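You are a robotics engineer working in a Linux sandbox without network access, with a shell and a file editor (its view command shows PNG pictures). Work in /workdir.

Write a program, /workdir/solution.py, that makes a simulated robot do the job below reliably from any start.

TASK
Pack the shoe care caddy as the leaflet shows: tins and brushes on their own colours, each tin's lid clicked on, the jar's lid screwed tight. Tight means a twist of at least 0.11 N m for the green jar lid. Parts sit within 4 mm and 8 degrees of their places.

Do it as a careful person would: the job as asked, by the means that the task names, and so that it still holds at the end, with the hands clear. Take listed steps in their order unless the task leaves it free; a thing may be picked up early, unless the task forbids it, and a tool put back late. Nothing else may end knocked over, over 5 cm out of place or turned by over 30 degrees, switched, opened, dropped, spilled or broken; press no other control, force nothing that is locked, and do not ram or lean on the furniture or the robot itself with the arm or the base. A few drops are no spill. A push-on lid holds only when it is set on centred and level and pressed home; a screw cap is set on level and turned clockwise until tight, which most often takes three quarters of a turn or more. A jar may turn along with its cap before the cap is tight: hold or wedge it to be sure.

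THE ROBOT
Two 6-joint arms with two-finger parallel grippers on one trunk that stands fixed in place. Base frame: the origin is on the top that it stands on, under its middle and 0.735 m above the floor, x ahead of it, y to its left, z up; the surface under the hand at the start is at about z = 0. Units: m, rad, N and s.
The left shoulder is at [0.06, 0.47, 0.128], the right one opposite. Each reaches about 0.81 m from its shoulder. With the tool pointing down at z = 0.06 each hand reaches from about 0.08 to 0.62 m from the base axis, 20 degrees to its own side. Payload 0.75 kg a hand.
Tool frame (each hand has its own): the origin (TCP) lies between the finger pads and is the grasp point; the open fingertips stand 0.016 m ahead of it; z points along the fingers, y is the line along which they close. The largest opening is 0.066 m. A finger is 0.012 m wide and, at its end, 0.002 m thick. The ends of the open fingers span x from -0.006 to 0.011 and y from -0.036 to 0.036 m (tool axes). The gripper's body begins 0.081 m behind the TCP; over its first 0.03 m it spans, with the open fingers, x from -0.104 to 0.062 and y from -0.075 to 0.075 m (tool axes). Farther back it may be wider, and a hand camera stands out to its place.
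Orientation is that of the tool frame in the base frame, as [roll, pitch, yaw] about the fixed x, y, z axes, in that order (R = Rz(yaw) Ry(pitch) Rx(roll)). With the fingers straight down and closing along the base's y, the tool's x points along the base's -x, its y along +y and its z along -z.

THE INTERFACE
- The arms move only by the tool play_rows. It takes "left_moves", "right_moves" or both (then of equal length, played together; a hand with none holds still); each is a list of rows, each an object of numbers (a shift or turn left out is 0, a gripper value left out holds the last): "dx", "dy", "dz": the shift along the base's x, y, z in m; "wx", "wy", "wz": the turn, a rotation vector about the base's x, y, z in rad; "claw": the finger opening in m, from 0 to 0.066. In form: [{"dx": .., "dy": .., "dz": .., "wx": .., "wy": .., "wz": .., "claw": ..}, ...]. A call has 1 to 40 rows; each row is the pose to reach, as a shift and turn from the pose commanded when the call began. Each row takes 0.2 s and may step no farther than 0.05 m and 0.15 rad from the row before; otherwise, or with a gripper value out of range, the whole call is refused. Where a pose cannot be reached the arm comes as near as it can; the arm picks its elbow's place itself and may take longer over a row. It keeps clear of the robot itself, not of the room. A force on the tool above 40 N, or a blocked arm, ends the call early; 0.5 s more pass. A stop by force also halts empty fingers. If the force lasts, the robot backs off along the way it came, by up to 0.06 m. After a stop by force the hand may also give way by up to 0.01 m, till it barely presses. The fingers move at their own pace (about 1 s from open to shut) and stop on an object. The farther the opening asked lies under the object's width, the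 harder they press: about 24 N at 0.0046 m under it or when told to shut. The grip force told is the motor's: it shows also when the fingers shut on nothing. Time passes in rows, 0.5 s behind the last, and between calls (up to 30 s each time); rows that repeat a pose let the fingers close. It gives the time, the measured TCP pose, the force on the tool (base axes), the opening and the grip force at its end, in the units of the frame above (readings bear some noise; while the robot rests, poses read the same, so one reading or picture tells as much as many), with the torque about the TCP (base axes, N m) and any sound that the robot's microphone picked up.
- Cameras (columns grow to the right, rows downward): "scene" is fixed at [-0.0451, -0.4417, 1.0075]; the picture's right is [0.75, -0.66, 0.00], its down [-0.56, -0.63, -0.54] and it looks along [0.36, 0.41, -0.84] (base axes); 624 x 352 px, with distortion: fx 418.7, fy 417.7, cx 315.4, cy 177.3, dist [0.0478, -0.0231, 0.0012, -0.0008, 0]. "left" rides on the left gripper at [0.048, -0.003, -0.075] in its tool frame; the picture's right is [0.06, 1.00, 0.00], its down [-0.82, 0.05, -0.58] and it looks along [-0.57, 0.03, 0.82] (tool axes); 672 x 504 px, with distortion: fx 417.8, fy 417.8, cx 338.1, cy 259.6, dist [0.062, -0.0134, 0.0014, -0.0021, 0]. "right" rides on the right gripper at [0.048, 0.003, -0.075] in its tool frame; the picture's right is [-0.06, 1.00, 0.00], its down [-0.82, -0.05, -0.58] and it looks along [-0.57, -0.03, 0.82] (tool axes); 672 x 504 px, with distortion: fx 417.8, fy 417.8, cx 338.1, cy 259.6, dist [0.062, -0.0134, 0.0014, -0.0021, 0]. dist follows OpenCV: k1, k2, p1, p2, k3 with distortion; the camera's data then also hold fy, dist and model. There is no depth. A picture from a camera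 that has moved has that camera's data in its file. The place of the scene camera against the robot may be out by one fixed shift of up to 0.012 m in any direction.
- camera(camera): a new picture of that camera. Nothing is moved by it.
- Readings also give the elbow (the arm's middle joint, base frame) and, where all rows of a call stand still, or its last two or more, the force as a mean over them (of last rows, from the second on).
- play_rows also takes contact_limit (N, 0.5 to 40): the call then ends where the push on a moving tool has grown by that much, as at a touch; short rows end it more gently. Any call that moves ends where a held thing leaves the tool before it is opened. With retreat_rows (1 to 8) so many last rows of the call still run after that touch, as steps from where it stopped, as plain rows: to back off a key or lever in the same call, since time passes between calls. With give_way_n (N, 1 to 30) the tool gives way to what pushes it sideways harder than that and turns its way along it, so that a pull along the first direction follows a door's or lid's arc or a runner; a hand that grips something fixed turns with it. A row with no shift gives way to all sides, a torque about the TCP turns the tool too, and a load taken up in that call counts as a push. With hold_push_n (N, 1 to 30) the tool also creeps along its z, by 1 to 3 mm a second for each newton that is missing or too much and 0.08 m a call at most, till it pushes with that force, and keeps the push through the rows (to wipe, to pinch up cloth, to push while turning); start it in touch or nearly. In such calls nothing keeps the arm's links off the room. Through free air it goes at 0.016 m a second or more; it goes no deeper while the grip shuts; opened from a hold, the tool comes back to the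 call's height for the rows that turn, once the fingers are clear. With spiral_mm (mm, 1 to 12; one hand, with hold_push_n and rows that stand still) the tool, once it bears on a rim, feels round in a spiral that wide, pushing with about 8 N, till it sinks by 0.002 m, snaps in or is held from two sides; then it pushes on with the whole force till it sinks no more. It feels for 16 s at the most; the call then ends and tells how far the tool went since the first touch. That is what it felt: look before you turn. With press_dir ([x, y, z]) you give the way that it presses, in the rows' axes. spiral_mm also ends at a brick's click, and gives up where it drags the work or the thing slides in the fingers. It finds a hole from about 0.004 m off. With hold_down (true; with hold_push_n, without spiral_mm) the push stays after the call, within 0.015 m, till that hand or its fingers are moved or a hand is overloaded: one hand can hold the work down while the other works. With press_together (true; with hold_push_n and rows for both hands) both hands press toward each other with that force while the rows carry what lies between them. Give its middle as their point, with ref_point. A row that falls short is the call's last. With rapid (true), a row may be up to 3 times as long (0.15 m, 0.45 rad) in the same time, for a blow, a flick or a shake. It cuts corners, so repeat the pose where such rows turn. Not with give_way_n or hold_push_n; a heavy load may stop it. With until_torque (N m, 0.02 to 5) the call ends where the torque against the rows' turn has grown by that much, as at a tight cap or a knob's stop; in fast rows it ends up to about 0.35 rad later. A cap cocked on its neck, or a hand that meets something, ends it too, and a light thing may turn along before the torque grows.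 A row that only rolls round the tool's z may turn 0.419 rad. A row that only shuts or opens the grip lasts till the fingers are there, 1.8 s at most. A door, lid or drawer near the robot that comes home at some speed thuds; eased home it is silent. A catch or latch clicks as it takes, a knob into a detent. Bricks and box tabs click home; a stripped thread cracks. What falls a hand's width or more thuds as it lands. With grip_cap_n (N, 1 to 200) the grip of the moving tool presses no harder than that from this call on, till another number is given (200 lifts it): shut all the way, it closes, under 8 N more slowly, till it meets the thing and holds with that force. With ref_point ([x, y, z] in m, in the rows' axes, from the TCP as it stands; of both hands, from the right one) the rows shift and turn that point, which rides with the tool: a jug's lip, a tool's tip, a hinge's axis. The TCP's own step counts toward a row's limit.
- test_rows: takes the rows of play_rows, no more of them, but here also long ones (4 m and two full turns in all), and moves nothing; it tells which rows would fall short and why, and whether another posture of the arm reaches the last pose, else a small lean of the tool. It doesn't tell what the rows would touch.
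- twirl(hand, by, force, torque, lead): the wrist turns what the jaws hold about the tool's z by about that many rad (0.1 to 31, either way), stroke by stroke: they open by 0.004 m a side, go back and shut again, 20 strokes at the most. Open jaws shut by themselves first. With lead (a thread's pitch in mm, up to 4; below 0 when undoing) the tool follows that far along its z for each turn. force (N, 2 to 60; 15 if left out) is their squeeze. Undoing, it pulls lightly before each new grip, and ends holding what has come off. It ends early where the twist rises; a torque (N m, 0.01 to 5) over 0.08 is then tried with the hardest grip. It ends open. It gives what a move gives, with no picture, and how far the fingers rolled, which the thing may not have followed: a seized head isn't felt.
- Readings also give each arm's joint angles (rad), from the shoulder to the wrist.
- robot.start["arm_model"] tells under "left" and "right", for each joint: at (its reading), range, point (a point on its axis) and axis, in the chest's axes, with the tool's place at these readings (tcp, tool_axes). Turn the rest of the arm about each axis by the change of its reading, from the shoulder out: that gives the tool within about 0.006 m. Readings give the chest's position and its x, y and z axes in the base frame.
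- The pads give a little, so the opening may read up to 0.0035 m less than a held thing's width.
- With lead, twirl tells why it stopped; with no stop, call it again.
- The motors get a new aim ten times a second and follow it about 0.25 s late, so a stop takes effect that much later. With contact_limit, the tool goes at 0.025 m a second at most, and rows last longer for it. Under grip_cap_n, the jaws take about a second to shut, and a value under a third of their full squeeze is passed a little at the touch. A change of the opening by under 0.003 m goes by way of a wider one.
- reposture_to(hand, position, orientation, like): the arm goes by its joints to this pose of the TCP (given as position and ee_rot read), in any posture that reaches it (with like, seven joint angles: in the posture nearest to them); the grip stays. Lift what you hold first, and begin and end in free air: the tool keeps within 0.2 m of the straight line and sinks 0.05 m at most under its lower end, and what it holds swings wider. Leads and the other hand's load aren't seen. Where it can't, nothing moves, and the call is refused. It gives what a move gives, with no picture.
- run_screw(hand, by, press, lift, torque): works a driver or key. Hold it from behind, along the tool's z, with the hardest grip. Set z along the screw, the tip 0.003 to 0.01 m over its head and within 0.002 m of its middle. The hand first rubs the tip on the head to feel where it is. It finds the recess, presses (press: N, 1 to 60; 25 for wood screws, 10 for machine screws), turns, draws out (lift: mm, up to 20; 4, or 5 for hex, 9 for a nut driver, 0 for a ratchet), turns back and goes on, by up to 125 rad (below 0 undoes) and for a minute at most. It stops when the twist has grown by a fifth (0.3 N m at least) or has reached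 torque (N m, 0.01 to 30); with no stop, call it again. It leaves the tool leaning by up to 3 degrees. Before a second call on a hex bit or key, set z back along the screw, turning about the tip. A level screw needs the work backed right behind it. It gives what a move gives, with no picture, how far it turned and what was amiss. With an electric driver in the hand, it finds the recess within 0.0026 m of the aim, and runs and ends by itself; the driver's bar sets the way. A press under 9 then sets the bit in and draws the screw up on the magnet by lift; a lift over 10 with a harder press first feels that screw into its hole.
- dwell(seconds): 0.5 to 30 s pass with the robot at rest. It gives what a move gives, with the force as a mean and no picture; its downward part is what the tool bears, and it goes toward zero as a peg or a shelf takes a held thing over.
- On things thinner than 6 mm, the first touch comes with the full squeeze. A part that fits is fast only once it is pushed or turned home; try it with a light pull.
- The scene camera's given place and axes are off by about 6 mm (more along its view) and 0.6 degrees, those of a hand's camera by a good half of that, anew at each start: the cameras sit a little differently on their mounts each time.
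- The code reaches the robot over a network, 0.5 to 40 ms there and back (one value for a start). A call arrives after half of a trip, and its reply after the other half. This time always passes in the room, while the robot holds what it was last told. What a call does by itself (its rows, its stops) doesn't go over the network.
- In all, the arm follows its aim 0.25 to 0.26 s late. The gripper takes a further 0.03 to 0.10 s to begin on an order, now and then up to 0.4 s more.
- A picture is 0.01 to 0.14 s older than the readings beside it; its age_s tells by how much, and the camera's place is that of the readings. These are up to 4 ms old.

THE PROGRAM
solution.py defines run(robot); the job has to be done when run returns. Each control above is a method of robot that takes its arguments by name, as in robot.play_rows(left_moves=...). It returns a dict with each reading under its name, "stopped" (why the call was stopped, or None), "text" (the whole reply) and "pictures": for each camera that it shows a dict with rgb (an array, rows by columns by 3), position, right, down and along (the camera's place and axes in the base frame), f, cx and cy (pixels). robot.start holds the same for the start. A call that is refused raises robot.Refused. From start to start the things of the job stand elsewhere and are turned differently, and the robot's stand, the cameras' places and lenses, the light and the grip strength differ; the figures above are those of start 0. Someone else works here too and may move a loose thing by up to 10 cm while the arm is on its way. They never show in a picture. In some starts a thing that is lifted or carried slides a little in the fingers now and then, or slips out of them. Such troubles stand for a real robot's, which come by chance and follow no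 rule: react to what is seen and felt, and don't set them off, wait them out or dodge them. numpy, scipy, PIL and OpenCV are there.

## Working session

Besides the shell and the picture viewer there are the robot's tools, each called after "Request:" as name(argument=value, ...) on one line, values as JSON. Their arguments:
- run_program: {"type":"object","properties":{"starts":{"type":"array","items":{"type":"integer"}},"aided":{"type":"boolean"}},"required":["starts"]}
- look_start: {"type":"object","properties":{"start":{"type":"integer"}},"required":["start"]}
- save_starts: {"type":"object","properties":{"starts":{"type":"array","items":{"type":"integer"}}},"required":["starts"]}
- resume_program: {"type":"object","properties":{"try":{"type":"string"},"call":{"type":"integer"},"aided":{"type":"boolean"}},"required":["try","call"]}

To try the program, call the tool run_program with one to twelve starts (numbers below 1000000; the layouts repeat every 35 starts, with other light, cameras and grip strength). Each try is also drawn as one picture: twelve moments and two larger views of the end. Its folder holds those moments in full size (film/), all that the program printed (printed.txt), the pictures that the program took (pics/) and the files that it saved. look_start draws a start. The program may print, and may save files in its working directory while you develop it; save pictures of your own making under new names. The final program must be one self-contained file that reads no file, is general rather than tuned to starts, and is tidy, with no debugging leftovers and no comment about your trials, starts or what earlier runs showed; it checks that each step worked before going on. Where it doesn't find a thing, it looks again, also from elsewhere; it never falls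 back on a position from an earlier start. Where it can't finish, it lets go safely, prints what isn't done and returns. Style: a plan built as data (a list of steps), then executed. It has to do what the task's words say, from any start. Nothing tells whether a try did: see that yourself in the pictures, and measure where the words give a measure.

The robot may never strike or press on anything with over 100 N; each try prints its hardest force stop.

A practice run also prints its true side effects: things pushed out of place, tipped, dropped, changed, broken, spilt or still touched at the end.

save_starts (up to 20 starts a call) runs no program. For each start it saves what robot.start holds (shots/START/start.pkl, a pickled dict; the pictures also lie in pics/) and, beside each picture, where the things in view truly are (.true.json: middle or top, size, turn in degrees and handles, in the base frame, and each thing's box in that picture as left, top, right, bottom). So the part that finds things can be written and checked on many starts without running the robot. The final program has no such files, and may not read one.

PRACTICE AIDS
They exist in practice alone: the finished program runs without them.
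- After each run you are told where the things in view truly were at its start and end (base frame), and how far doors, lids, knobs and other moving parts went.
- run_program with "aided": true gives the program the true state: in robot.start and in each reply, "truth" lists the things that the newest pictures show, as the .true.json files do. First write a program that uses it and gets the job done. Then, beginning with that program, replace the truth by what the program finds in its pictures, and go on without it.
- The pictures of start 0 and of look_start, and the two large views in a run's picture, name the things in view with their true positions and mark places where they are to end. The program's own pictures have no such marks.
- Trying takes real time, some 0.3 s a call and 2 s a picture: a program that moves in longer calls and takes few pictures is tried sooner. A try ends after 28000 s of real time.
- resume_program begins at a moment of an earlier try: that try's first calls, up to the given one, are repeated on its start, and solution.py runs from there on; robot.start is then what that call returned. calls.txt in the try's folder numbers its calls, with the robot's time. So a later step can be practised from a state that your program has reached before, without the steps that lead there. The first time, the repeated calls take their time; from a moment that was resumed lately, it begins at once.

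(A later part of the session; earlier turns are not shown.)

```bash
cd /workdir && cat src/d_models.py
```

```text
# ---------------------------------------------------------------- what stands on the table

MAT_TOP, DECK_TOP, RACK_TOP = 8 * MM, 31 * MM, 54 * MM

MAT = Part('mat', slab(0, 319.3, 879.3, x=9), slab(8, 319.3, 879.3, x=9))
CADDY = Shape(
    MAT, Part('wood', slab(5, 194, 320), slab(31, 194, 320)),
    Part('wood', slab(25, 44, 320, x=75), slab(54, 44, 320, x=75)),
    mark('red', disc(31, 51.5, -59, 115)), mark('blue', disc(31, 51.5, -59, 40)),
    mark('yellow', disc(31, 51.5, -59, -35)), mark('wood', slab(31, 45.6, 45.6, 0, -59, -115)),
    mark('black', slab(31, 36.2, 114.4, 0, 11, 78)), mark('cream', slab(31, 36.2, 114.4, 0, 11, -78)),
    mark('hole', disc(54, 27.4, 75, -126)), mark('hole', slab(54, 21.4, 41.4, 0, 75, -60)),
    mark('hole', slab(54, 7.4, 24.8, 0, 75, 8)), mark('hole', disc(54, 14.2, 75, 70)),
    mark('hole', disc(54, 14.2, 75, 128)), spacing=7 * MM)

TABLE = Shape(Part('table', slab(-30, 802, 1205, x=-9, y=2.5), slab(0, 802, 1205, x=-9, y=2.5)), spacing=0.1)
WALLS = Shape(Part('table', slab(0, 1200, 200, y=705), slab(900, 1200, 200, y=705)),
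              Part('table', slab(0, 200, 1600, x=492), slab(900, 200, 1600, x=492)), spacing=0.2)
LEAFLET = Shape(Part('any', slab(0, 194, 422, x=284), slab(266, 8, 422, x=284)), spacing=0.05)
FOG = Shape(Part('any', slab(-200, 700, 1200, x=40), slab(0, 700, 1200, x=40)), spacing=0.2)
POLE = Shape(Part('any', disc(0, 84), disc(650, 84), disc(650, 84, x=-200)), spacing=0.1)
PEDESTAL = Shape(Part('any', *(slab(z, *sides) for z in (0, 25) for sides in ((204, 90), (90, 204)))),
                 Part('any', disc(0, 150), disc(100, 150)), spacing=0.1)


# ---------------------------------------------------------------- the loose things

PAD = np.array([3.0, 0.0, 10.0]) * MM
LENS = np.array([48.0, 0.0, -75.0]) * MM
ROUND = 24
UPRIGHT, OVERTURNED, ON_SIDE = np.eye(3), about(X, np.pi), about(X, np.pi / 2)
ON_EDGE = about(Y, np.pi / 2)


def foot_in_view(shape, tool):
    """The share of a held thing's lowest edge that the hand camera sees."""
    foot = shape.edges[shape.edges[:, 2] < 1.6 * MM, :3]
    rays = carry(inverse(tool), foot) - LENS
    shown = np.abs(np.arctan2(-rays[:, 0], rays[:, 2]) - 34 * DEG) < 27 * DEG
    return (shown & ~shape.hides(foot, carry(tool, LENS[None])[0])).mean()


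class Kind:
    """A sort of thing: its shape, how many turns about its z leave it the same, how it can lie and be held.

    A pinch is a height on its axis, the axis along which the fingers close, the width there (mm) and a cost.
    """

    def __init__(self, shape, turns, rests, pinches, pad=PAD):
        self.shape, self.turns, self.rests = shape, turns, np.array(rests)
        self.twins = pose(axes=about(Z, np.arange(turns) * 2 * np.pi / turns))
        self.lows = (self.rests[:, None] @ axes_of(self.twins))[:, :, 2].reshape(-1, 3)
        grips = []
        for height, closing, width, cost in pinches:
            for side in (closing, -closing)[:1 + turns % 2]:
                for pitch in np.arange(-90, 91, 15) * DEG:
                    axes = about(side, pitch) @ np.stack([np.cross(side, -Z), side, -Z], 1)
                    tool = pose(height * MM * Z - axes @ pad, axes)
                    hand = hand_balls(width * MM + 2 * MM)
                    if (shape.height(carry(tool, hand[:, :3])) - hand[:, 3]).min() > -0.6 * MM:
                        grips.append((tool, width * MM, cost + (foot_in_view(shape, tool) < 0.1) * (height / 50) ** 2))
        self.grips, self.widths, self.costs = map(np.array, zip(*grips))


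def tin(colour):
    shape = Shape(Part(colour, disc(0, 50), disc(22, 50)), mark(colour + ' wax', disc(22, 46.5)))
    return Kind(shape, ROUND, [UPRIGHT, OVERTURNED, ON_SIDE], [(18.5, Y, 50, 0)])


def tin_lid(colour):
    shape = Shape(Part(colour, disc(0, 53.6), disc(9, 53.6), disc(10, 52)),
                  mark(colour, disc(10, 46.5)), mark(colour, disc(10, 43.5)))
    return Kind(shape, ROUND, [UPRIGHT], [(8.7, Y, 53.6, 0), (10.5, Y, 53.6, 0.6)])


def brush(back, bristles):
    levels = [(18, 2.5), (19, 0.8), (21.5, 0), (30.5, 0), (33, 0.8), (34, 3.5)]
    shape = Shape(Part(back, *(slab(z, 120 - 2 * inset, 40 - 2 * inset, 4.5 - inset) for z, inset in levels)),
                  Part(bristles, slab(0, 111, 34), slab(19, 111, 34)), spacing=4 * MM)
    return Kind(shape, 2, [UPRIGHT, OVERTURNED, ON_SIDE], [(27, Y, 40, 0)])


def trough(z, half, inset=0.0):
    """A cross-section of the shoe horn, whose edges curl toward its y."""
    x = np.linspace(-half, half, 7)
    return np.c_[x, 0.0181 * x ** 2 + 1.55 * (z / 120) ** 2 - 2.8 + inset, np.full(7, z)]


LABEL = np.array([[22, y, z] for y in (-17, 17) for z in (12.7, 32.7)])
JAR = Kind(Shape(Part('white', *(slab(z, 44 - 2 * inset, 44 - 2 * inset, 4 - inset)
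                                 for z, inset in ((0, 3.3), (1, 1), (3.5, 0), (34.5, 0), (36.7, 1), (37.7, 3.2)))),
                 Part('white', disc(30, 34), disc(48.2, 34), disc(49, 32.4)),
                 *(mark('label', LABEL @ about(Z, k * np.pi / 2).T, about(Z, k * np.pi / 2) @ -X) for k in range(4))),
           4, [UPRIGHT, OVERTURNED, ON_SIDE], [(26, Y, 44, 0)])
JAR_LID = Kind(Shape(Part('green', disc(0, 41), disc(14, 41))), ROUND, [UPRIGHT], [(10, Y, 41, 0)], PAD * Z)
STICK = Kind(Shape(Part('teal', disc(0, 26), disc(51, 26)), Part('white', disc(51, 26), disc(76, 26), disc(78, 22.8))),
             ROUND, [UPRIGHT, ON_SIDE], [(58, Y, 26, 0)])
ERASER = Kind(Shape(Part('grey', *(slab(z, 40 - 2 * inset, 20 - 2 * inset, 2 - inset)
                                   for z, inset in ((0, 1.4), (0.6, 0.4), (2, 0), (56, 0), (57.4, 0.4), (58, 1.4)))),
                    Part('purple', slab(16, 40.4, 20.4, 1.5), slab(52, 40.4, 20.4, 1.5))),
              2, [UPRIGHT, ON_SIDE, ON_EDGE], [(46, Y, 20, 0), (46, X, 40, 0.1)])
DAUBER = Kind(Shape(Part('beech', disc(0, 12), disc(0.6, 13), disc(71, 13)),
                    Part('beech', disc(70.2, 12.7), disc(78, 23), disc(85, 23)),
                    Part('bristle', disc(85, 20.2), disc(102.2, 26), disc(104, 8))),
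              ROUND, [UPRIGHT, about(X, 86.4 * DEG)], [(52, Y, 13, 0), (97, Y, 25, 0.1)])
HORN = Kind(Shape(Part('orange', trough(0, 10.7), trough(54.7, 12.2)),
                  Part('orange', trough(46.7, 11.8, 0.15), *(trough(z, half) for z, half in
                       ((72.5, 16.6), (88.9, 19.4), (107.4, 18.1), (116.9, 13.1), (120, 5.4))))),
            1, [UPRIGHT, about(X, 89 * DEG), about(X, -92 * DEG)], [(100, Y, 7, 0), (70, Y, 6, 0.1), (92, X, 39, 0.3)])
BLOCK = Kind(Shape(Part('beech', slab(0, 45, 165), slab(30, 45, 165)), mark('hole', disc(30, 14.3, y=55)),
                   mark('hole', disc(30, 14.3)), mark('hole', slab(30, 7.4, 24.8, y=-55)), spacing=5 * MM),
             1, [UPRIGHT], [(25, X, 45, 0)])


class Thing:
    """A loose thing: where it is, if known, and where it belongs: in a pocket with this rim, or on another thing."""

    def __init__(self, name, kind, place=(0, 0, 0), rim=0, turn=0, lean=0, under=None):
        self.name, self.kind, self.shape, self.lean, self.under = name, kind, kind.shape, lean * DEG, under
        self.place, self.depth = pose(np.array(place) * MM, about(Z, turn * DEG)), (rim - place[2]) * MM
        self.frame, self.last_seen, self.packed, self.fast = None, None, False, False

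    @property
    def home(self):
        if self.under is None or not self.under.packed:
            return self.place
        return shifted(self.place, (at(self.under.frame) - at(self.place)).clip(-MM, MM) * [1, 1, 0])

    @property
    def entry(self):
        """The pose in which it is let go: at home, or leaning away from the rack to leave the hand room."""
        return nudge(self.home, [0, 0, self.shape.high[1] * np.sin(self.lean), 0, -self.lean, 0])

    def lose(self):
        self.frame, self.last_seen, self.packed = None, at(self.frame), False


def parts_list():
    jar = Thing('jar', JAR, (-59, -115, 22), 31)
    things = [Thing('block', BLOCK),
              Thing('first dauber', DAUBER, (75, 128, 22), 54), Thing('second dauber', DAUBER, (75, 70, 22), 54),
              Thing('horn', HORN, (75, 8, 22), 54, 90), Thing('eraser', ERASER, (75, -60, 22), 54, 90),
              Thing('stick', STICK, (75, -126, 22), 54),
              Thing('black brush', brush('black', 'soot'), (11, 78, 22), 31, 90, 8),
              Thing('beige brush', brush('beech', 'tan'), (11, -78, 22), 31, 90, 3),
              jar, Thing('jar lid', JAR_LID, (-59, -115, 64.5), 71, under=jar)]
    for colour, y in (('red', 115), ('blue', 40), ('yellow', -35)):
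        things.append(Thing(colour + ' tin', tin(colour), (-59, y, 22), 31))
        things.append(Thing(colour + ' lid', tin_lid(colour), (-59, y, 37.5), 44, under=things[-1]))
    return things
```

```bash
cd /workdir && cat src/e_vision.py src/f_find.py
```

```text
# ---------------------------------------------------------------- pictures

def spread(shift, turn):
    """Covariance of a pose that is in doubt by these amounts."""
    return np.diag(np.r_[np.broadcast_to(shift, 3), np.broadcast_to(turn, 3)] ** 2.0)


def picture_pose(picture):
    axes = np.array([picture['right'], picture['down'], picture['along']]).T
    return pose(picture['position'], spin(unspin(axes)))


class View:
    """A picture without lens distortion, the pose of its camera and the pixels that the hand leaves free."""

    def __init__(self, picture, eye):
        self.focus = np.array([picture['f'], picture.get('fy', picture['f'])])
        self.centre = np.array([picture['cx'], picture['cy']])
        self.size = np.array(picture['rgb'].shape[1::-1])
        lens = np.vstack([np.c_[np.diag(self.focus), self.centre], Z])
        maps = cv2.initUndistortRectifyMap(lens, np.array(picture.get('dist', [0] * 5), float), None, lens,
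                                           tuple(self.size), cv2.CV_32FC1)
        self.rgb = cv2.remap(picture['rgb'], *maps, cv2.INTER_CUBIC, borderMode=cv2.BORDER_REPLICATE)
        self.free = np.all([(part > 3) & (part < end - 4) for part, end in zip(maps, self.size)], 0)
        self.eye = eye

    def silhouette(self, points):
        return cv2.convexHull(np.rint(np.clip(self.project(points)[0], -9000, 9000)).astype(np.int32))

    def block(self, bodies):
        """Takes convex bodies, given by their corners, out of the free pixels."""
        mask = np.zeros(self.free.shape, np.uint8)
        for corners in bodies:
            cv2.fillConvexPoly(mask, self.silhouette(corners), 1)
        self.free &= cv2.dilate(mask, np.ones((15, 15), np.uint8)) == 0

    def first_gain(self):
        """The factors that make the lighter pixels look like the table."""
        pixels = self.rgb[self.free][::7].astype(float)
        low, high = np.percentile(pixels.sum(1), [82, 95])
        return 0.96 * np.array(PAINTS['table'][0]) / np.median(pixels[(pixels.sum(1) >= low) & (pixels.sum(1) <= high)], 0)

    def read_colours(self, gain):
        """Sorts the pixels, four at a time, by colour; until told better, bare table is expected everywhere."""
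        self.colours = cv2.resize(self.rgb, None, fx=0.5, fy=0.5, interpolation=cv2.INTER_AREA)
        self.cells, self.usable = colour_cells(self.colours * np.float32(gain)), self.free[::2, ::2]
        self.ground = LOG_GROUNDS[0][self.cells]
        self.depth = np.full(self.cells.shape, np.inf, np.float32)

    def layer(self, shape, frame):
        """The paint and the depth that a shape would show in each colour cell."""
        paints, depths = np.zeros(self.cells.shape, int), np.full(self.cells.shape, np.inf, np.float32)
        for part in shape.parts:
            pixels, depth = self.project(carry(frame, part.corners))
            low, high = (pixels.min(0), pixels.max(0) + 2) if depth.min() > 5 * MM else (0 * self.size, self.size)
            (left, top), (right, bottom) = (np.clip([low, high], 0, self.size) / 2).astype(int)
            if depth.max() < 0.02 or left == right or top == bottom:
                continue
            box, normals = np.s_[top:bottom, left:right], part.planes[:, :3] @ axes_of(frame).T
            heights = part.planes[:, 3] + normals @ (at(self.eye) - at(frame))
            rays = self.rays(2 * np.mgrid[left:right, top:bottom].T + 0.5).reshape(-1, 3)
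            rates = np.float32(normals / -heights[:, None]) @ np.float32(rays.T)
            enter, leave = rates[heights > 0].min(0, initial=1e3), rates[heights < 0].max(0, initial=1e-3)
            hits = np.where(enter > leave, 1 / np.maximum(enter, 1e-3), np.inf).reshape(bottom - top, -1)
            paints[box][hits < depths[box]] = part.paint
            depths[box] = np.minimum(depths[box], hits)
        return paints, depths

    def expect(self, shape, frame):
        """Enters a shape into what the picture is expected to show."""
        paints, depths = self.layer(shape, frame)
        front = depths < self.depth
        self.depth[front], self.ground[front] = depths[front], LOG_GROUNDS[paints[front], self.cells[front]]
        return paints, front

    def project(self, points):
        local = (points - at(self.eye)) @ axes_of(self.eye)
        return local[..., :2] / np.maximum(local[..., 2:], 5 * MM) * self.focus + self.centre, local[..., 2]

    def rays(self, pixels):
        flat = (pixels - self.centre) / self.focus
        return np.concatenate([flat, np.ones_like(flat[..., :1])], -1) @ axes_of(self.eye).T

    def shows(self, points):
        pixels, depth = self.project(points)
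        cells = np.clip(np.rint(pixels), 0, self.size - 1).astype(int)
        inside = ((pixels > 3) & (pixels < self.size - 4)).all(-1) & (depth > 0.02)
        return inside & self.free[cells[..., 1], cells[..., 0]]

    def contour(self, shape, frame, others=()):
        """Visible edge points of a shape: places, pixels, normals in the picture, pixel lengths."""
        rows = shape.outline(carry(inverse(frame), at(self.eye)[None])[0])
        points = carry(frame, rows[:, :3])
        keep = self.shows(points)
        for other, place in others:
            back = inverse(place)
            keep[keep] = ~other.hides(carry(back, points[keep]), carry(back, at(self.eye)[None])[0], 0.3 * MM)
        points, rows = points[keep], rows[keep]
        pixels = self.project(points)[0]
        step = self.project(points + rows[:, 3:6] @ axes_of(frame).T * 1e-4)[0] - pixels
        return points, pixels, unit(step[:, ::-1] * [1, -1]), size(step) * rows[:, 12] / 1e-4

    def nearest_edges(self, pixels, normals, reach):
        """How far along its normal each pixel finds an edge; nan where there is none."""
        steps = np.arange(-reach - 1.5, reach + 1.6, 0.5)
        spots = (pixels[:, None] + normals[:, None] * steps[:, None]).astype(np.float32)
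        profile = sum(cv2.remap(self.rgb, spots + side * np.float32(normals[:, None, ::-1] * [1, -1]), None,
                                cv2.INTER_LINEAR).astype(np.float32) for side in (-1, 0, 1)) / 3
        profile = cv2.GaussianBlur(profile, (7, 1), 1.2)
        slope, steps = size(profile[:, 4:] - profile[:, :-4]) / 2, steps[3:-3]
        before, here, after = slope[:, :-2], slope[:, 1:-1], slope[:, 2:]
        peaks = (here > before) & (here >= after) & (here > 3)
        merit = peaks * np.minimum(here, 14) * np.exp(-1.6 * (steps / reach) ** 2)
        pick = np.arange(len(pixels)), merit.argmax(1)
        fine = 0.25 * (before - after)[pick] / np.minimum((before - 2 * here + after)[pick], -1e-6)
        return np.where(merit[pick] > 0, steps[pick[1]] + fine, np.nan)

    def slopes(self, points, normals, pivot):
        """How many pixels edge points move along their normals under a twist about the pivot."""
        local = (points - at(self.eye)) @ axes_of(self.eye)
        flat = normals * self.focus / local[:, 2:]
        push = np.c_[flat, -(flat * local[:, :2]).sum(1) / local[:, 2]] @ axes_of(self.eye).T
        return np.c_[push, np.cross(points - pivot, push)]


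def turned(frame, twist, pivot):
    return shifted(pose(axes=spin(twist[..., 3:])) @ shifted(frame, -pivot), pivot + twist[..., :3])


def fit_edges(views, shape, frame, doubt, others=(), pivot=None, reaches=(5, 3, 2, 2)):
    """Moves a shape until its edges lie on those of the pictures, as far as doubt allows.

    Returns the pose, what the pictures alone know of it (an information matrix) and the share of edges found.
    """
    pivot = carry(frame, shape.middle[None])[0] if pivot is None else pivot
    prior, total, known, share = np.linalg.inv(doubt), np.zeros(6), np.zeros((6, 6)), 0.0
    for reach in reaches:
        rows = []
        for view in views:
            points, pixels, normals, lengths = view.contour(shape, turned(frame, total, pivot), others)
            if len(points) > 7:
                rows.append(np.c_[view.nearest_edges(pixels, normals, reach), lengths,
                                  view.slopes(points, normals, pivot + total[:3])])
        if not rows:
            break
        rows, step = np.vstack(rows), np.zeros(6)
        found, gaps, lengths, slopes = np.isfinite(rows[:, 0]), np.nan_to_num(rows[:, 0]), rows[:, 1], rows[:, 2:]
        for scale in reach * np.array([0.6, 0.3, 0.2]):
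            weights = found * np.minimum(lengths / 8, 1) / (scale ** 2 + (gaps - slopes @ step) ** 2)
            known = slopes.T @ (slopes * weights[:, None]) / 3
            step = np.linalg.solve(known + prior, slopes.T @ (weights * gaps) / 3 - prior @ total)
        total = total + step
        share = lengths @ (found & (np.abs(gaps - slopes @ step) < 1)) / lengths.sum()
    return turned(frame, total, pivot), known, share


# ---------------------------------------------------------------- colours

CELLS = (14, 32, 32)


def colour_cells(rgb):
    """Index of each colour in a table over lightness and two hues."""
    logs = np.log(np.minimum(rgb, 260) + np.float32(12))
    hues = np.arcsinh((logs[..., ::2] - logs[..., 1:2]) / 0.15) * 5.5 + 16
    light = np.clip((logs.mean(-1) - 2.9) * 5, 0, 13).astype(np.int32)
    hues = np.clip(hues, 0, 31).astype(np.int32)
    return (light * 32 + hues[..., 0]) * 32 + hues[..., 1]


def colour_chances(cells):
    counts = np.bincount(cells.ravel(), minlength=np.prod(CELLS)).reshape(CELLS)
    return gaussian_filter(counts / cells.size, 0.6, mode='nearest').ravel().astype(np.float32)


def paint_chances(colour, light, shade, gloss, tint, count=40000):
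    """How a paint may look, in light and shadow and with white glints on it."""
    dice = np.random.default_rng(0)
    dim = dice.normal(0, light, (count, 1)) - shade * dice.exponential(1, (count, 1)) ** 1.5
    lit = (colour * np.exp(dim + dice.normal(0, tint, (count, 3)))) ** 2.2
    glint = gloss * dice.exponential(1, (count, 1)) ** 3 * np.array(GLINT) ** 2.2
    return colour_chances(colour_cells(np.abs((lit + glint) ** (1 / 2.2) + dice.normal(0, 1.5, (count, 3)))))


CHANCES = np.array([paint_chances(*paint) for paint in PAINTS.values()])
LOG_CHANCES = np.log(CHANCES + 0.03 * CHANCES[0] + 1e-5)
TELLING = np.array([0.2 if name in ('white', 'grey') else 1.0 for name in PAINTS])
LOG_GROUNDS = np.log(CHANCES + 0.05 * CHANCES[0] + 0.3 * CHANCES[3:].mean(0) + 1e-5)
LOG_GROUNDS[0] = LOG_GROUNDS[[list(PAINTS).index(name) for name in ('any', 'table', 'white', 'black', 'soot')]].max(0)


def colour_match(view, shape, frames, count=160):
    """For each pose: by how much the cells it covers favour the shape over what else is expected, and their number."""
    pick = slice(0, None, len(shape.skin) // count + 1)
    local = (inverse(view.eye) @ frames).astype(np.float32)
    x, y, z = np.tensordot(local[:, :3], np.float32(np.c_[shape.skin[pick], np.ones(len(shape.skin))[pick]].T), 1) \
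        .swapaxes(0, 1)
    depth = np.maximum(z, 0.01)
    facing = at(inverse(local)) @ shape.normals[pick].T - (shape.skin * shape.normals)[pick].sum(1)
    column, row = ((side / depth * np.float32(view.focus[i] / 2) + np.float32(view.centre[i] / 2 + 0.25))
                   .clip(0, view.size[i] // 2 - 1).astype(np.int32) for i, side in enumerate((x, y)))
    index = row * view.cells.shape[1] + column
    odds = np.clip(LOG_CHANCES[shape.paints[pick], view.cells.take(index)] - view.ground.take(index), -2, 3)
    shown = view.usable.take(index) & (depth < view.depth.take(index) + 6 * MM) & (facing > 0)
    areas = shown * facing / depth ** 3 * (TELLING[shape.paints[pick]] * pick.step
                                           * (0.75 * shape.spacing * view.focus[0]) ** 2)
    return np.array([(odds * areas).sum(1), areas.sum(1)])


def colour_odds(view, shape, frame):
    """Like colour_match for one pose, but exact."""
    paints, depths = view.layer(shape, frame)
    front = (depths < view.depth) & view.usable
    odds, weights = LOG_CHANCES[paints[front], view.cells[front]] - view.ground[front], TELLING[paints[front]]
    return np.array([np.clip(odds, -2, 3) @ weights, weights.sum()])


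def climb(merit, frame, doubt, pivot, rounds=8, count=300):
    """The pose of most merit within the doubt: draws poses, and narrows down on the best ones."""
    dice, mean, cloud = np.random.default_rng(0), np.zeros(6), doubt
    prior, best = np.linalg.inv(doubt), (-np.inf, frame)
    for _ in range(rounds):
        twists = np.vstack([mean, mean + dice.normal(size=(count, 6)) @ np.linalg.cholesky(cloud).T])
        frames = turned(frame, twists, pivot)
        merits = np.where(((twists @ prior) * twists).sum(1) < 30, merit(frames), -np.inf)
        order = np.argsort(-merits)[:count // 10]
        best = max(best, (merits[order[0]], frames[order[0]]), key=lambda entry: entry[0])
        steps = twists[order] - mean
        mean, cloud = mean + steps.mean(0), 0.8 * steps.T @ steps / len(steps) + 0.15 * cloud
    return best
# ---------------------------------------------------------------- finding things

LEVEL = spread([3 * MM, 3 * MM, 0.2 * MM], [0.003, 0.003, 0.1])


def floor_at(points):
    """Height of the table, the mat or the caddy under points."""
    floor = np.zeros(points.shape[:-1])
    for part in CADDY.solids:
        low, high = part.corners.min(0), part.corners.max(0)
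        floor = np.maximum(floor, high[2] * ((points > low) & (points < high))[..., :2].all(-1))
    return floor


def guesses(views, kind, count=2500):
    """Poses in which a thing would rest on the floor and put one of its paints on a pixel that asks for it."""
    dice, shape = np.random.default_rng(len(views)), kind.shape
    paints = np.unique(shape.paints)
    wants = np.array([[(cv2.blur(np.clip(LOG_CHANCES[paint, view.cells] - view.ground, -3, 3), (3, 3)) - 1).clip(0)
                       * view.usable * (view.depth < 0.6) for paint in paints] for view in views])
    if not wants.any():
        return np.zeros((0, 4, 4))
    sums = np.cumsum(wants / (wants.sum((0, 2, 3), keepdims=True) + 100), dtype=float)
    seen, paint, row, column = np.unravel_index(np.searchsorted(sums, dice.random(count) * sums[-1]), wants.shape)
    axes = about(Z, dice.random(count) * 2 * np.pi) @ dice.choice(kind.rests, count)
    spots, rays = np.zeros((2, count, 3))
    for index, one in enumerate(paints):
        spots[paint == index] = dice.choice(shape.skin[shape.paints == one], (paint == index).sum())
    for index, view in enumerate(views):
        rays[seen == index] = view.rays(2.0 * np.c_[column, row][seen == index])
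    spots, eyes = np.einsum('nij,nj->ni', axes, spots), np.array([at(view.eye) for view in views])[seen]
    heights, floor = spots[:, 2] - (axes[:, 2] @ shape.corners.T).min(1), MAT_TOP
    for _ in range(2):
        places = eyes + rays * ((floor + heights - eyes[:, 2]) / np.minimum(rays[:, 2], -0.05))[:, None] - spots
        floor = floor_at(places + axes @ shape.middle)
    return pose(places, axes)[(np.abs(places[:, :2]) < [0.39, 0.6]).all(1)]


def facing(views, shape, frame, most=6):
    """The views that show a thing best."""
    points = carry(frame, shape.skin[::len(shape.skin) // 20])
    worth = np.array([view.shows(points).mean() / size(at(view.eye) - at(frame)) for view in views])
    return [views[index] for index in np.argsort(-worth)[:most] if worth[index] > 0.5]


def laid_flat(kind, frame):
    """The nearest pose in which a thing rests level on the floor, and which of its rests that is."""
    ups = kind.lows @ axes_of(frame).T
    nearest = ups[:, 2].argmax()
    up = ups[nearest]
    if kind.turns == ROUND:
        rests = kind.rests[:, 2, 2]
        level = rests[np.abs(rests - frame[2, 2]).argmin()]
        up = unit(Z - frame[2, 2] * frame[:3, 2]) * np.sqrt(1 - level ** 2) + level * frame[:3, 2]
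    middle = carry(frame, kind.shape.middle[None])[0]
    flat = turned(frame, np.r_[0, 0, 0, np.cross(up, Z)], middle)
    return shifted(flat, (floor_at(middle) - carry(flat, kind.shape.corners)[:, 2].min()) * Z)


def tipped(shape, frame):
    """The pose that a thing takes when it tips off an edge under it; None if it would stay level."""
    tilts = np.multiply.outer(np.arange(0, 26) * DEG, [X, Y, -X, -Y]).reshape(-1, 3)
    frames = turned(frame, np.c_[0 * tilts, tilts], carry(frame, shape.middle[None])[0])
    points = carry(frames, shape.edges[:, :3])
    rises = (floor_at(points) - points[..., 2]).max(1)
    best = (rises - 3 * MM * size(tilts)).argmin()
    return shifted(frames[best], rises[best] * Z) if size(tilts[best]) > 2.5 * DEG else None


class Sighting:
    """A pose fitted to the edges in pictures, and how well edges and colours bear it out."""

    def __init__(self, views, shape, frame, doubt, others, reaches=(7, 5, 3, 2, 2), pivot=None):
        self.views = views
        self.frame, self.known, self.share = fit_edges(views, shape, frame, doubt, others, pivot, reaches)
        odds, self.cells = sum(colour_odds(view, shape, self.frame) for view in views)
        self.odds = odds / (self.cells + 30)
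        self.merit = self.share + 0.2 * min(self.odds, 5 * self.share)


def sight(views, kind, frame, others, spot=0.01, turn=0.4):
    """Fits a thing by its colours and then by its edges: level, tipped off an edge or, failing that, anyhow."""
    def fitted(frame, shift, tilt, turn):
        frame = climb(lambda frames: sum(colour_match(view, shape, frames, 150)[0] for view in views),
                      frame, spread(shift, [tilt, tilt, turn]), carry(frame, shape.middle[None])[0], 7, 120)[1]
        return Sighting(views, shape, frame, spread(np.minimum(shift, 3 * MM), [tilt, tilt, 0.1]), others)

    shape = kind.shape
    tries = [fitted(frame, [spot, spot, 1e-4], 1e-3, turn)]
    frame = tipped(shape, tries[0].frame)
    if frame is not None:
        tries.append(fitted(frame, [3 * MM, 3 * MM, MM], 0.03, 0.1))
    best = max(tries, key=lambda sighting: sighting.merit)
    if best.share < 0.75:
        tries.append(fitted(best.frame, [4 * MM] * 3, 0.12, 0.15))
        tries[-1].merit -= 0.1
        tries.append(Sighting(views, shape, laid_flat(kind, tries[-1].frame), LEVEL, others))
    return max(tries, key=lambda sighting: sighting.merit)


def sightings(views, kind, others, count):
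    """The likeliest few places and ways for a thing to lie."""
    def rate(frames):
        odds, cells = sum(colour_match(view, shape, frames, 60) for view in views)
        return odds / (cells + 5e4 * shape.reach ** 2)

    def apart(frames, frame):
        ends = np.outer([0, shape.high[2]], Z)
        return size(carry(frames, ends) - carry(frame, ends)).max(-1) > 0.02

    shape, dice, seeds = kind.shape, np.random.default_rng(1), []
    if not views:
        return []
    frames = guesses(views, kind)
    for other, place in others:
        frames = frames[other.height(carry(inverse(place) @ frames, shape.middle[None])[:, 0]) > 0]
    merits = rate(frames) if len(frames) else np.zeros(1)
    while len(seeds) < 5 * count and merits.max() != 0 and np.isfinite(merits).any():
        seeds.append(frames[merits.argmax()])
        merits[~apart(frames, seeds[-1])] = -np.inf
    if not seeds:
        return []
    seeds = np.array(seeds)
    for reach in (1, 0.6, 0.3):
        twists = dice.normal(size=(len(seeds), 40, 6)) * [0.008, 0.008, 0, 0, 0, 0.4] * reach
        twists[:, 0] = 0
        frames = turned(seeds[:, None], twists, carry(seeds, shape.middle[None]))
        merits = rate(frames.reshape(-1, 4, 4)).reshape(len(seeds), -1)
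        seeds, merits = frames[np.arange(len(seeds)), merits.argmax(1)], merits.max(1)
    found = []
    while len(found) < count and merits.max() > 0.1:
        frame = seeds[merits.argmax()]
        merits[~apart(seeds, frame)] = 0
        best = facing(views, shape, frame)
        if best:
            found.append(sight(best, kind, frame, others, 0.005, 0.2))
            found[-1].merit -= 0.1 * (frame[2, 2] < 0.9)
    return found


def matched_gain(views):
    """The factors that bring one camera's colours of table, mat and caddy to those of their paints."""
    samples = {'table': [], 'mat': [], 'wood': []}
    for view in views:
        view.depth[:] = np.inf
        shown = np.zeros(view.cells.shape, int)
        for shape in (TABLE, LEAFLET, CADDY):
            paints, front = view.expect(shape, np.eye(4))
            shown[front] = paints[front]
        for name, colours in samples.items():
            colours.append(view.colours[(shown == list(PAINTS).index(name)) & view.usable & (view.depth < 0.55)][::7])
    return np.exp(np.mean([np.log(0.935 * np.array(PAINTS[name][0]) / np.median(np.vstack(colours), 0))
                           for name, colours in samples.items()], 0))
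```

```bash
cd /workdir && cat src/g_cell.py
```

```text
# ---------------------------------------------------------------- the work cell

# Sights for the right hand, mirrored for the left: x and y of the aim (mm), distance (m), heading and tilt (degrees).
SURVEY = [(0, 0, 0.38, 20, 30), (0, 0, 0.33, 90, 30), (0, -80, 0.3, -20, 25), (0, -50, 0.3, 50, 50),
          (-120, -100, 0.3, 130, 25), (0, -200, 0.36, -70, 25), (130, -50, 0.3, 60, 25), (-110, -400, 0.37, 0, 10),
          (170, -400, 0.36, 0, 25), (-90, -420, 0.36, -115, 30), (-200, -120, 0.34, 40, 5), (120, -370, 0.33, -60, 20)]
SWEEP = [(x, y, 0.28, heading, 20) for x, heading in ((-280, 120), (-120, -90), (60, -40), (240, 0))
         for y in (-70, -260, -450) if x < 200 or y < -100]


class Cell:
    """The two arms, what is known of the room around them, and moving and looking in it."""

    def __init__(self, robot):
        self.robot = robot
        self.arms = [Arm(robot, side) for side in ('left', 'right')]
        self.things, self.views = parts_list(), []

    def other(self, arm):
        return self.arms[arm is self.arms[0]]

    def furniture(self):
        feet = [arm.model.base * [1, 1, 0] for arm in self.arms]
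        return [(shape, np.eye(4)) for shape in (TABLE, WALLS, LEAFLET, CADDY)] \
            + [(POLE, pose(np.mean(feet, 0) - 0.06 * X))] + [(PEDESTAL, pose(foot)) for foot in feet]

    def standing(self, without=None):
        return [(thing.shape, thing.frame) for thing in self.things if thing.frame is not None and thing is not without]

    def screens(self, without=None):
        """What may hide a thing."""
        return [(LEAFLET, np.eye(4)), (CADDY, pose(-0.5 * MM * Z))] + self.standing(without)

    def missing(self):
        return [thing for thing in self.things if thing.frame is None and all(arm.held is not thing for arm in self.arms)]

    def fog(self):
        """The layer in which a loose thing may stand where it is not known to."""
        held = [arm.held for arm in self.arms]
        tops = [thing.shape.high[2] for thing in self.things[1:] if not thing.packed and thing not in held]
        return FOG, pose((max(tops, default=0) + MAT_TOP) * Z)

    # ------------------------------------------------------------ moving

    def gaps(self, arm, q, hand, without=None, extra=(), parked=False):
        """Room left at each posture: to each body and, last, to the other arm."""
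        centres, radii = body_balls(arm, q, hand)
        other = self.other(arm)
        other_centres, other_radii = body_balls(other, other.rest if parked else other.q, hand_balls(WIDE))
        return np.c_[gaps_to(self.furniture() + self.standing(without) + list(extra), centres, radii),
                     gap_between(centres, radii, other_centres[0], other_radii)]

    def route(self, arm, goal, hand):
        """A clear way by the joints to a posture: up, across above the fog, and down; None if there is none."""
        start = arm.q
        needed = np.minimum(self.gaps(arm, [start, goal], hand) - 2 * MM, 0.02)

        def clear(path):
            past = np.minimum(stride(path[:, None], np.array([start, goal])), 0.1)
            least = (needed + 0.15 * np.maximum(past - 0.02, 0)[..., None]).min(1)
            return (self.gaps(arm, path, hand) >= np.minimum(least, 0.018)).all()

        def ways_out(q):
            tool = arm.tool(q)
            ways = [[q], [q, q - [0, 0.2, 0, 0, 0, 0]], [q, q - [0, 0.3, 0.25, 0, 0, 0]]]
            ways += [[q, *arm.line(tool, shifted(tool, rise * Z), 0.05)] for rise in (0.03, 0.06, 0.1, 0.15)]
            ways += [way + [end] for way in ways[::2] for end in (np.r_[q[0], arm.rest[1:]], arm.rest)]
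            return [way for way in ways if np.isfinite(strain(arm, np.array(way[1:]).reshape(-1, 6))).all()
                    and clear(through([q] + way, 0.01))]

        ups, downs = ways_out(start), ways_out(goal)
        pairs = sorted(((up, down[::-1]) for up in ups for down in downs),
                       key=lambda pair: stride(np.vstack(pair)[1:], np.vstack(pair)[:-1]).sum())
        for up, down in pairs:
            across = through([up[-1], down[0]], 0.012)
            if (len(across) < 4 or gaps_to([self.fog()], *body_balls(arm, across, hand)).min() > 0.01) and clear(across):
                return through(up + down, 0.03)
        return None

    def hand(self, arm, opening=None):
        """Balls round the gripper and what it holds."""
        hand, thing = hand_balls(arm.opening if opening is None else opening), arm.held
        if thing is None:
            return hand
        points = carry(arm.grip, thing.shape.edges[::len(thing.shape.edges) // 80 + 1, :3])
        return np.vstack([hand, np.c_[points, np.full(len(points), MM)]])

    def travel(self, arm, goal, claw=None):
        path = self.route(arm, goal, self.hand(arm, max(claw or 0, arm.opening))) if np.isfinite(goal).all() else None
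        if path is None:
            raise Trouble('no clear way')
        arm.drift = np.eye(4)
        stopped = arm.follow(path, claw=claw)
        if stopped:
            raise Trouble(stopped)

    def glide(self, arm, tool, step=6 * MM, **options):
        """Moves the tool along a straight line."""
        path = arm.line(arm.tool(), tool, step)
        stopped = arm.follow(path, **options) if np.isfinite(path).all() else 'out of reach'
        if stopped:
            raise Trouble(stopped)

    def park(self, arm):
        if stride(arm.q, arm.rest) > 0.03:
            self.travel(arm, arm.rest)

    # ------------------------------------------------------------ looking

    def vantage(self, arm, target, distance, heading, tilt):
        """A free posture from which the hand camera sees the target about as wished; None if there is none."""
        grid = np.mgrid[-9:9, -2:3, -1:3].reshape(3, -1).T
        headings, tilts = (heading + 20 * grid[:, 0]) * DEG, (tilt + 10 * grid[:, 1]) * DEG
        ray = axes_of(arm.model.mount) @ unit([0, -0.12, 1])
        axes = tool_axes(headings, tilts - np.arctan2(-ray[0], ray[2]))
        offsets = at(arm.model.mount) + np.outer(distance + 0.04 * grid[:, 2], ray)
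        q = arm.solve(pose(target - np.einsum('nij,nj->ni', axes, offsets), axes))
        cost = strain(arm, q) + grid ** 2 @ [0.25, 0.3, 0.3]
        order = np.argsort(cost)[:max(np.isfinite(cost).sum(), 1)]
        extra = [self.fog()] if self.missing() else []
        free = order[self.gaps(arm, np.nan_to_num(q[order]), hand_balls(WIDE), extra=extra).min(1) > 0.02]
        return q[free[0]] if len(free) and np.isfinite(cost[free[0]]) else None

    def snap(self, arm):
        """Takes a picture, and learns from the caddy in it where the camera is."""
        picture = arm.ask('camera', camera=arm.side)['pictures'][arm.side]
        expected, doubt = arm.model.expect(arm.q)
        view = View(picture, expected)
        tool = expected @ inverse(arm.model.mount)
        view.block([carry(tool, (corners + Y * arm.opening / 2) * [1, side, 1]) for corners in FINGER for side in (1, -1)])
        if arm.gain is None:
            arm.gain = view.first_gain()
        view.read_colours(arm.gain)
        slopes = view.slopes(np.tile(view.rays(view.centre) * 0.3 + at(expected), (2, 1)), np.eye(2), at(expected))
        blur = np.sqrt(np.trace(slopes @ doubt @ slopes.T))
        others = self.standing() + ([(arm.held.shape, tool @ arm.grip)] if arm.held else [])
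        for attempt in range(4 if blur > 4 else 1):
            frame = np.eye(4)
            if blur > 4:
                frame = climb(lambda frames: colour_match(view, CADDY, frames, 1500)[0], frame, doubt * (1 + attempt),
                              at(expected), 12, 200)[1]
            frame, known, share = fit_edges([view], CADDY, frame, 2 * doubt, others, at(expected),
                                            (12, 8, 8, 5, 3, 2, 2)[2 * (blur < 2):])
            if share > 0.75:
                view.eye = inverse(frame) @ expected
                arm.model.learn(arm.q, view.eye, known)
                break
        view.arm, view.share = arm, share
        arm.drift = view.eye @ inverse(arm.model.expect(arm.q)[0])
        return view

    def look(self, arm, without=None):
        """A view with all known things but one entered; those that have plainly left their place are given up."""
        view = self.snap(arm)
        for body in self.furniture():
            view.expect(*body)
        known = [thing for thing in self.things if thing.frame is not None and thing is not without]
        for thing in sorted(known, key=lambda thing: size(at(thing.frame) - at(view.eye))):
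            odds, cells = colour_odds(view, thing.shape, thing.frame)
            if not (thing.packed or arm.held or without) and cells > 1.5e5 * thing.shape.reach ** 2 and odds < -0.8 * cells:
                thing.lose()
            else:
                view.expect(thing.shape, thing.frame)
        return view

    def inspect(self, sights):
        """Views from these sights (arm, target, distance, heading, tilt), as far as they can be had."""
        views = []
        for arm, *sight in sights:
            self.park(self.other(arm))
            q = self.vantage(arm, *sight)
            if q is not None and self.route(arm, q, hand_balls(WIDE)) is not None:
                self.travel(arm, q, WIDE)
                views.append(self.look(arm))
        return views

    def tour(self, sights):
        return self.inspect([(arm, np.array([x, y * side, 30]) * MM, distance, heading * side, tilt)
                             for arm, side in zip(self.arms, (-1, 1)) for x, y, distance, heading, tilt in sights])

    def around(self, place, distance, turns):
        """Views of a place from several sides, by the nearer arm."""
        arm = min(self.arms, key=lambda arm: size(place - arm.model.base))
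        heading = np.arctan2(*(place - arm.model.base)[1::-1]) / DEG
        return self.inspect([(arm, place, distance, heading + turn, 25) for turn in turns])

    def survey(self):
        """Gets to know both arms and their cameras' colours, and takes first views of the whole table."""
        views = self.tour(SURVEY)
        for arm in self.arms:
            own = [view for view in views if view.arm is arm]
            if len(arm.model.sights) < 4:
                raise Trouble('the caddy is not in sight')
            arm.gain = matched_gain(own)
            for view in own:
                view.read_colours(arm.gain)
                for body in self.furniture():
                    view.expect(*body)
        return views

    def recognise(self, views, least, count):
        """Enters the missing things that the views bear out; returns the best doubtful sighting of each kind."""
        found = [(sighting, kind) for kind in dict.fromkeys(thing.kind for thing in self.missing())
                 for sighting in sightings(views, kind, self.screens(), count)]
        doubtful = {}
        for sighting, kind in sorted(found, key=lambda entry: -entry[0].merit):
            thing = next((thing for thing in self.missing() if thing.kind is kind), None)
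            odds = sum(colour_odds(view, kind.shape, sighting.frame)[0] for view in sighting.views)
            if thing is None or odds < 0.6 * sighting.odds * sighting.cells:
                continue
            if sighting.merit < least:
                doubtful.setdefault(kind, sighting)
                continue
            thing.frame = sighting.frame
            for view in views:
                view.expect(thing.shape, thing.frame)
        return [sighting for kind, sighting in doubtful.items() if any(thing.kind is kind for thing in self.missing())]

    def locate(self, wanted, views=()):
        """Looks for missing things: where they last were, then all over the table, closer at each hint."""
        views = list(views)
        hints = [thing.last_seen for thing in wanted if thing.frame is None and thing.last_seen is not None]
        tours = [lambda: [view for hint in hints for view in self.around(hint * [1, 1, 0], 0.32, (-50, 50))],
                 lambda: self.tour(SWEEP), lambda: self.tour(SURVEY)]
        for tour in tours:
            if all(thing.frame is not None for thing in wanted):
                return
            views += tour()
            self.recognise(views, 1.05, 3)
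            for sighting in self.recognise(views, 0.9, 4):
                if sighting.merit > 0.4:
                    views += self.around(at(sighting.frame), 0.24, (-60, 40))
            self.recognise(views, 0.75, 6)
```

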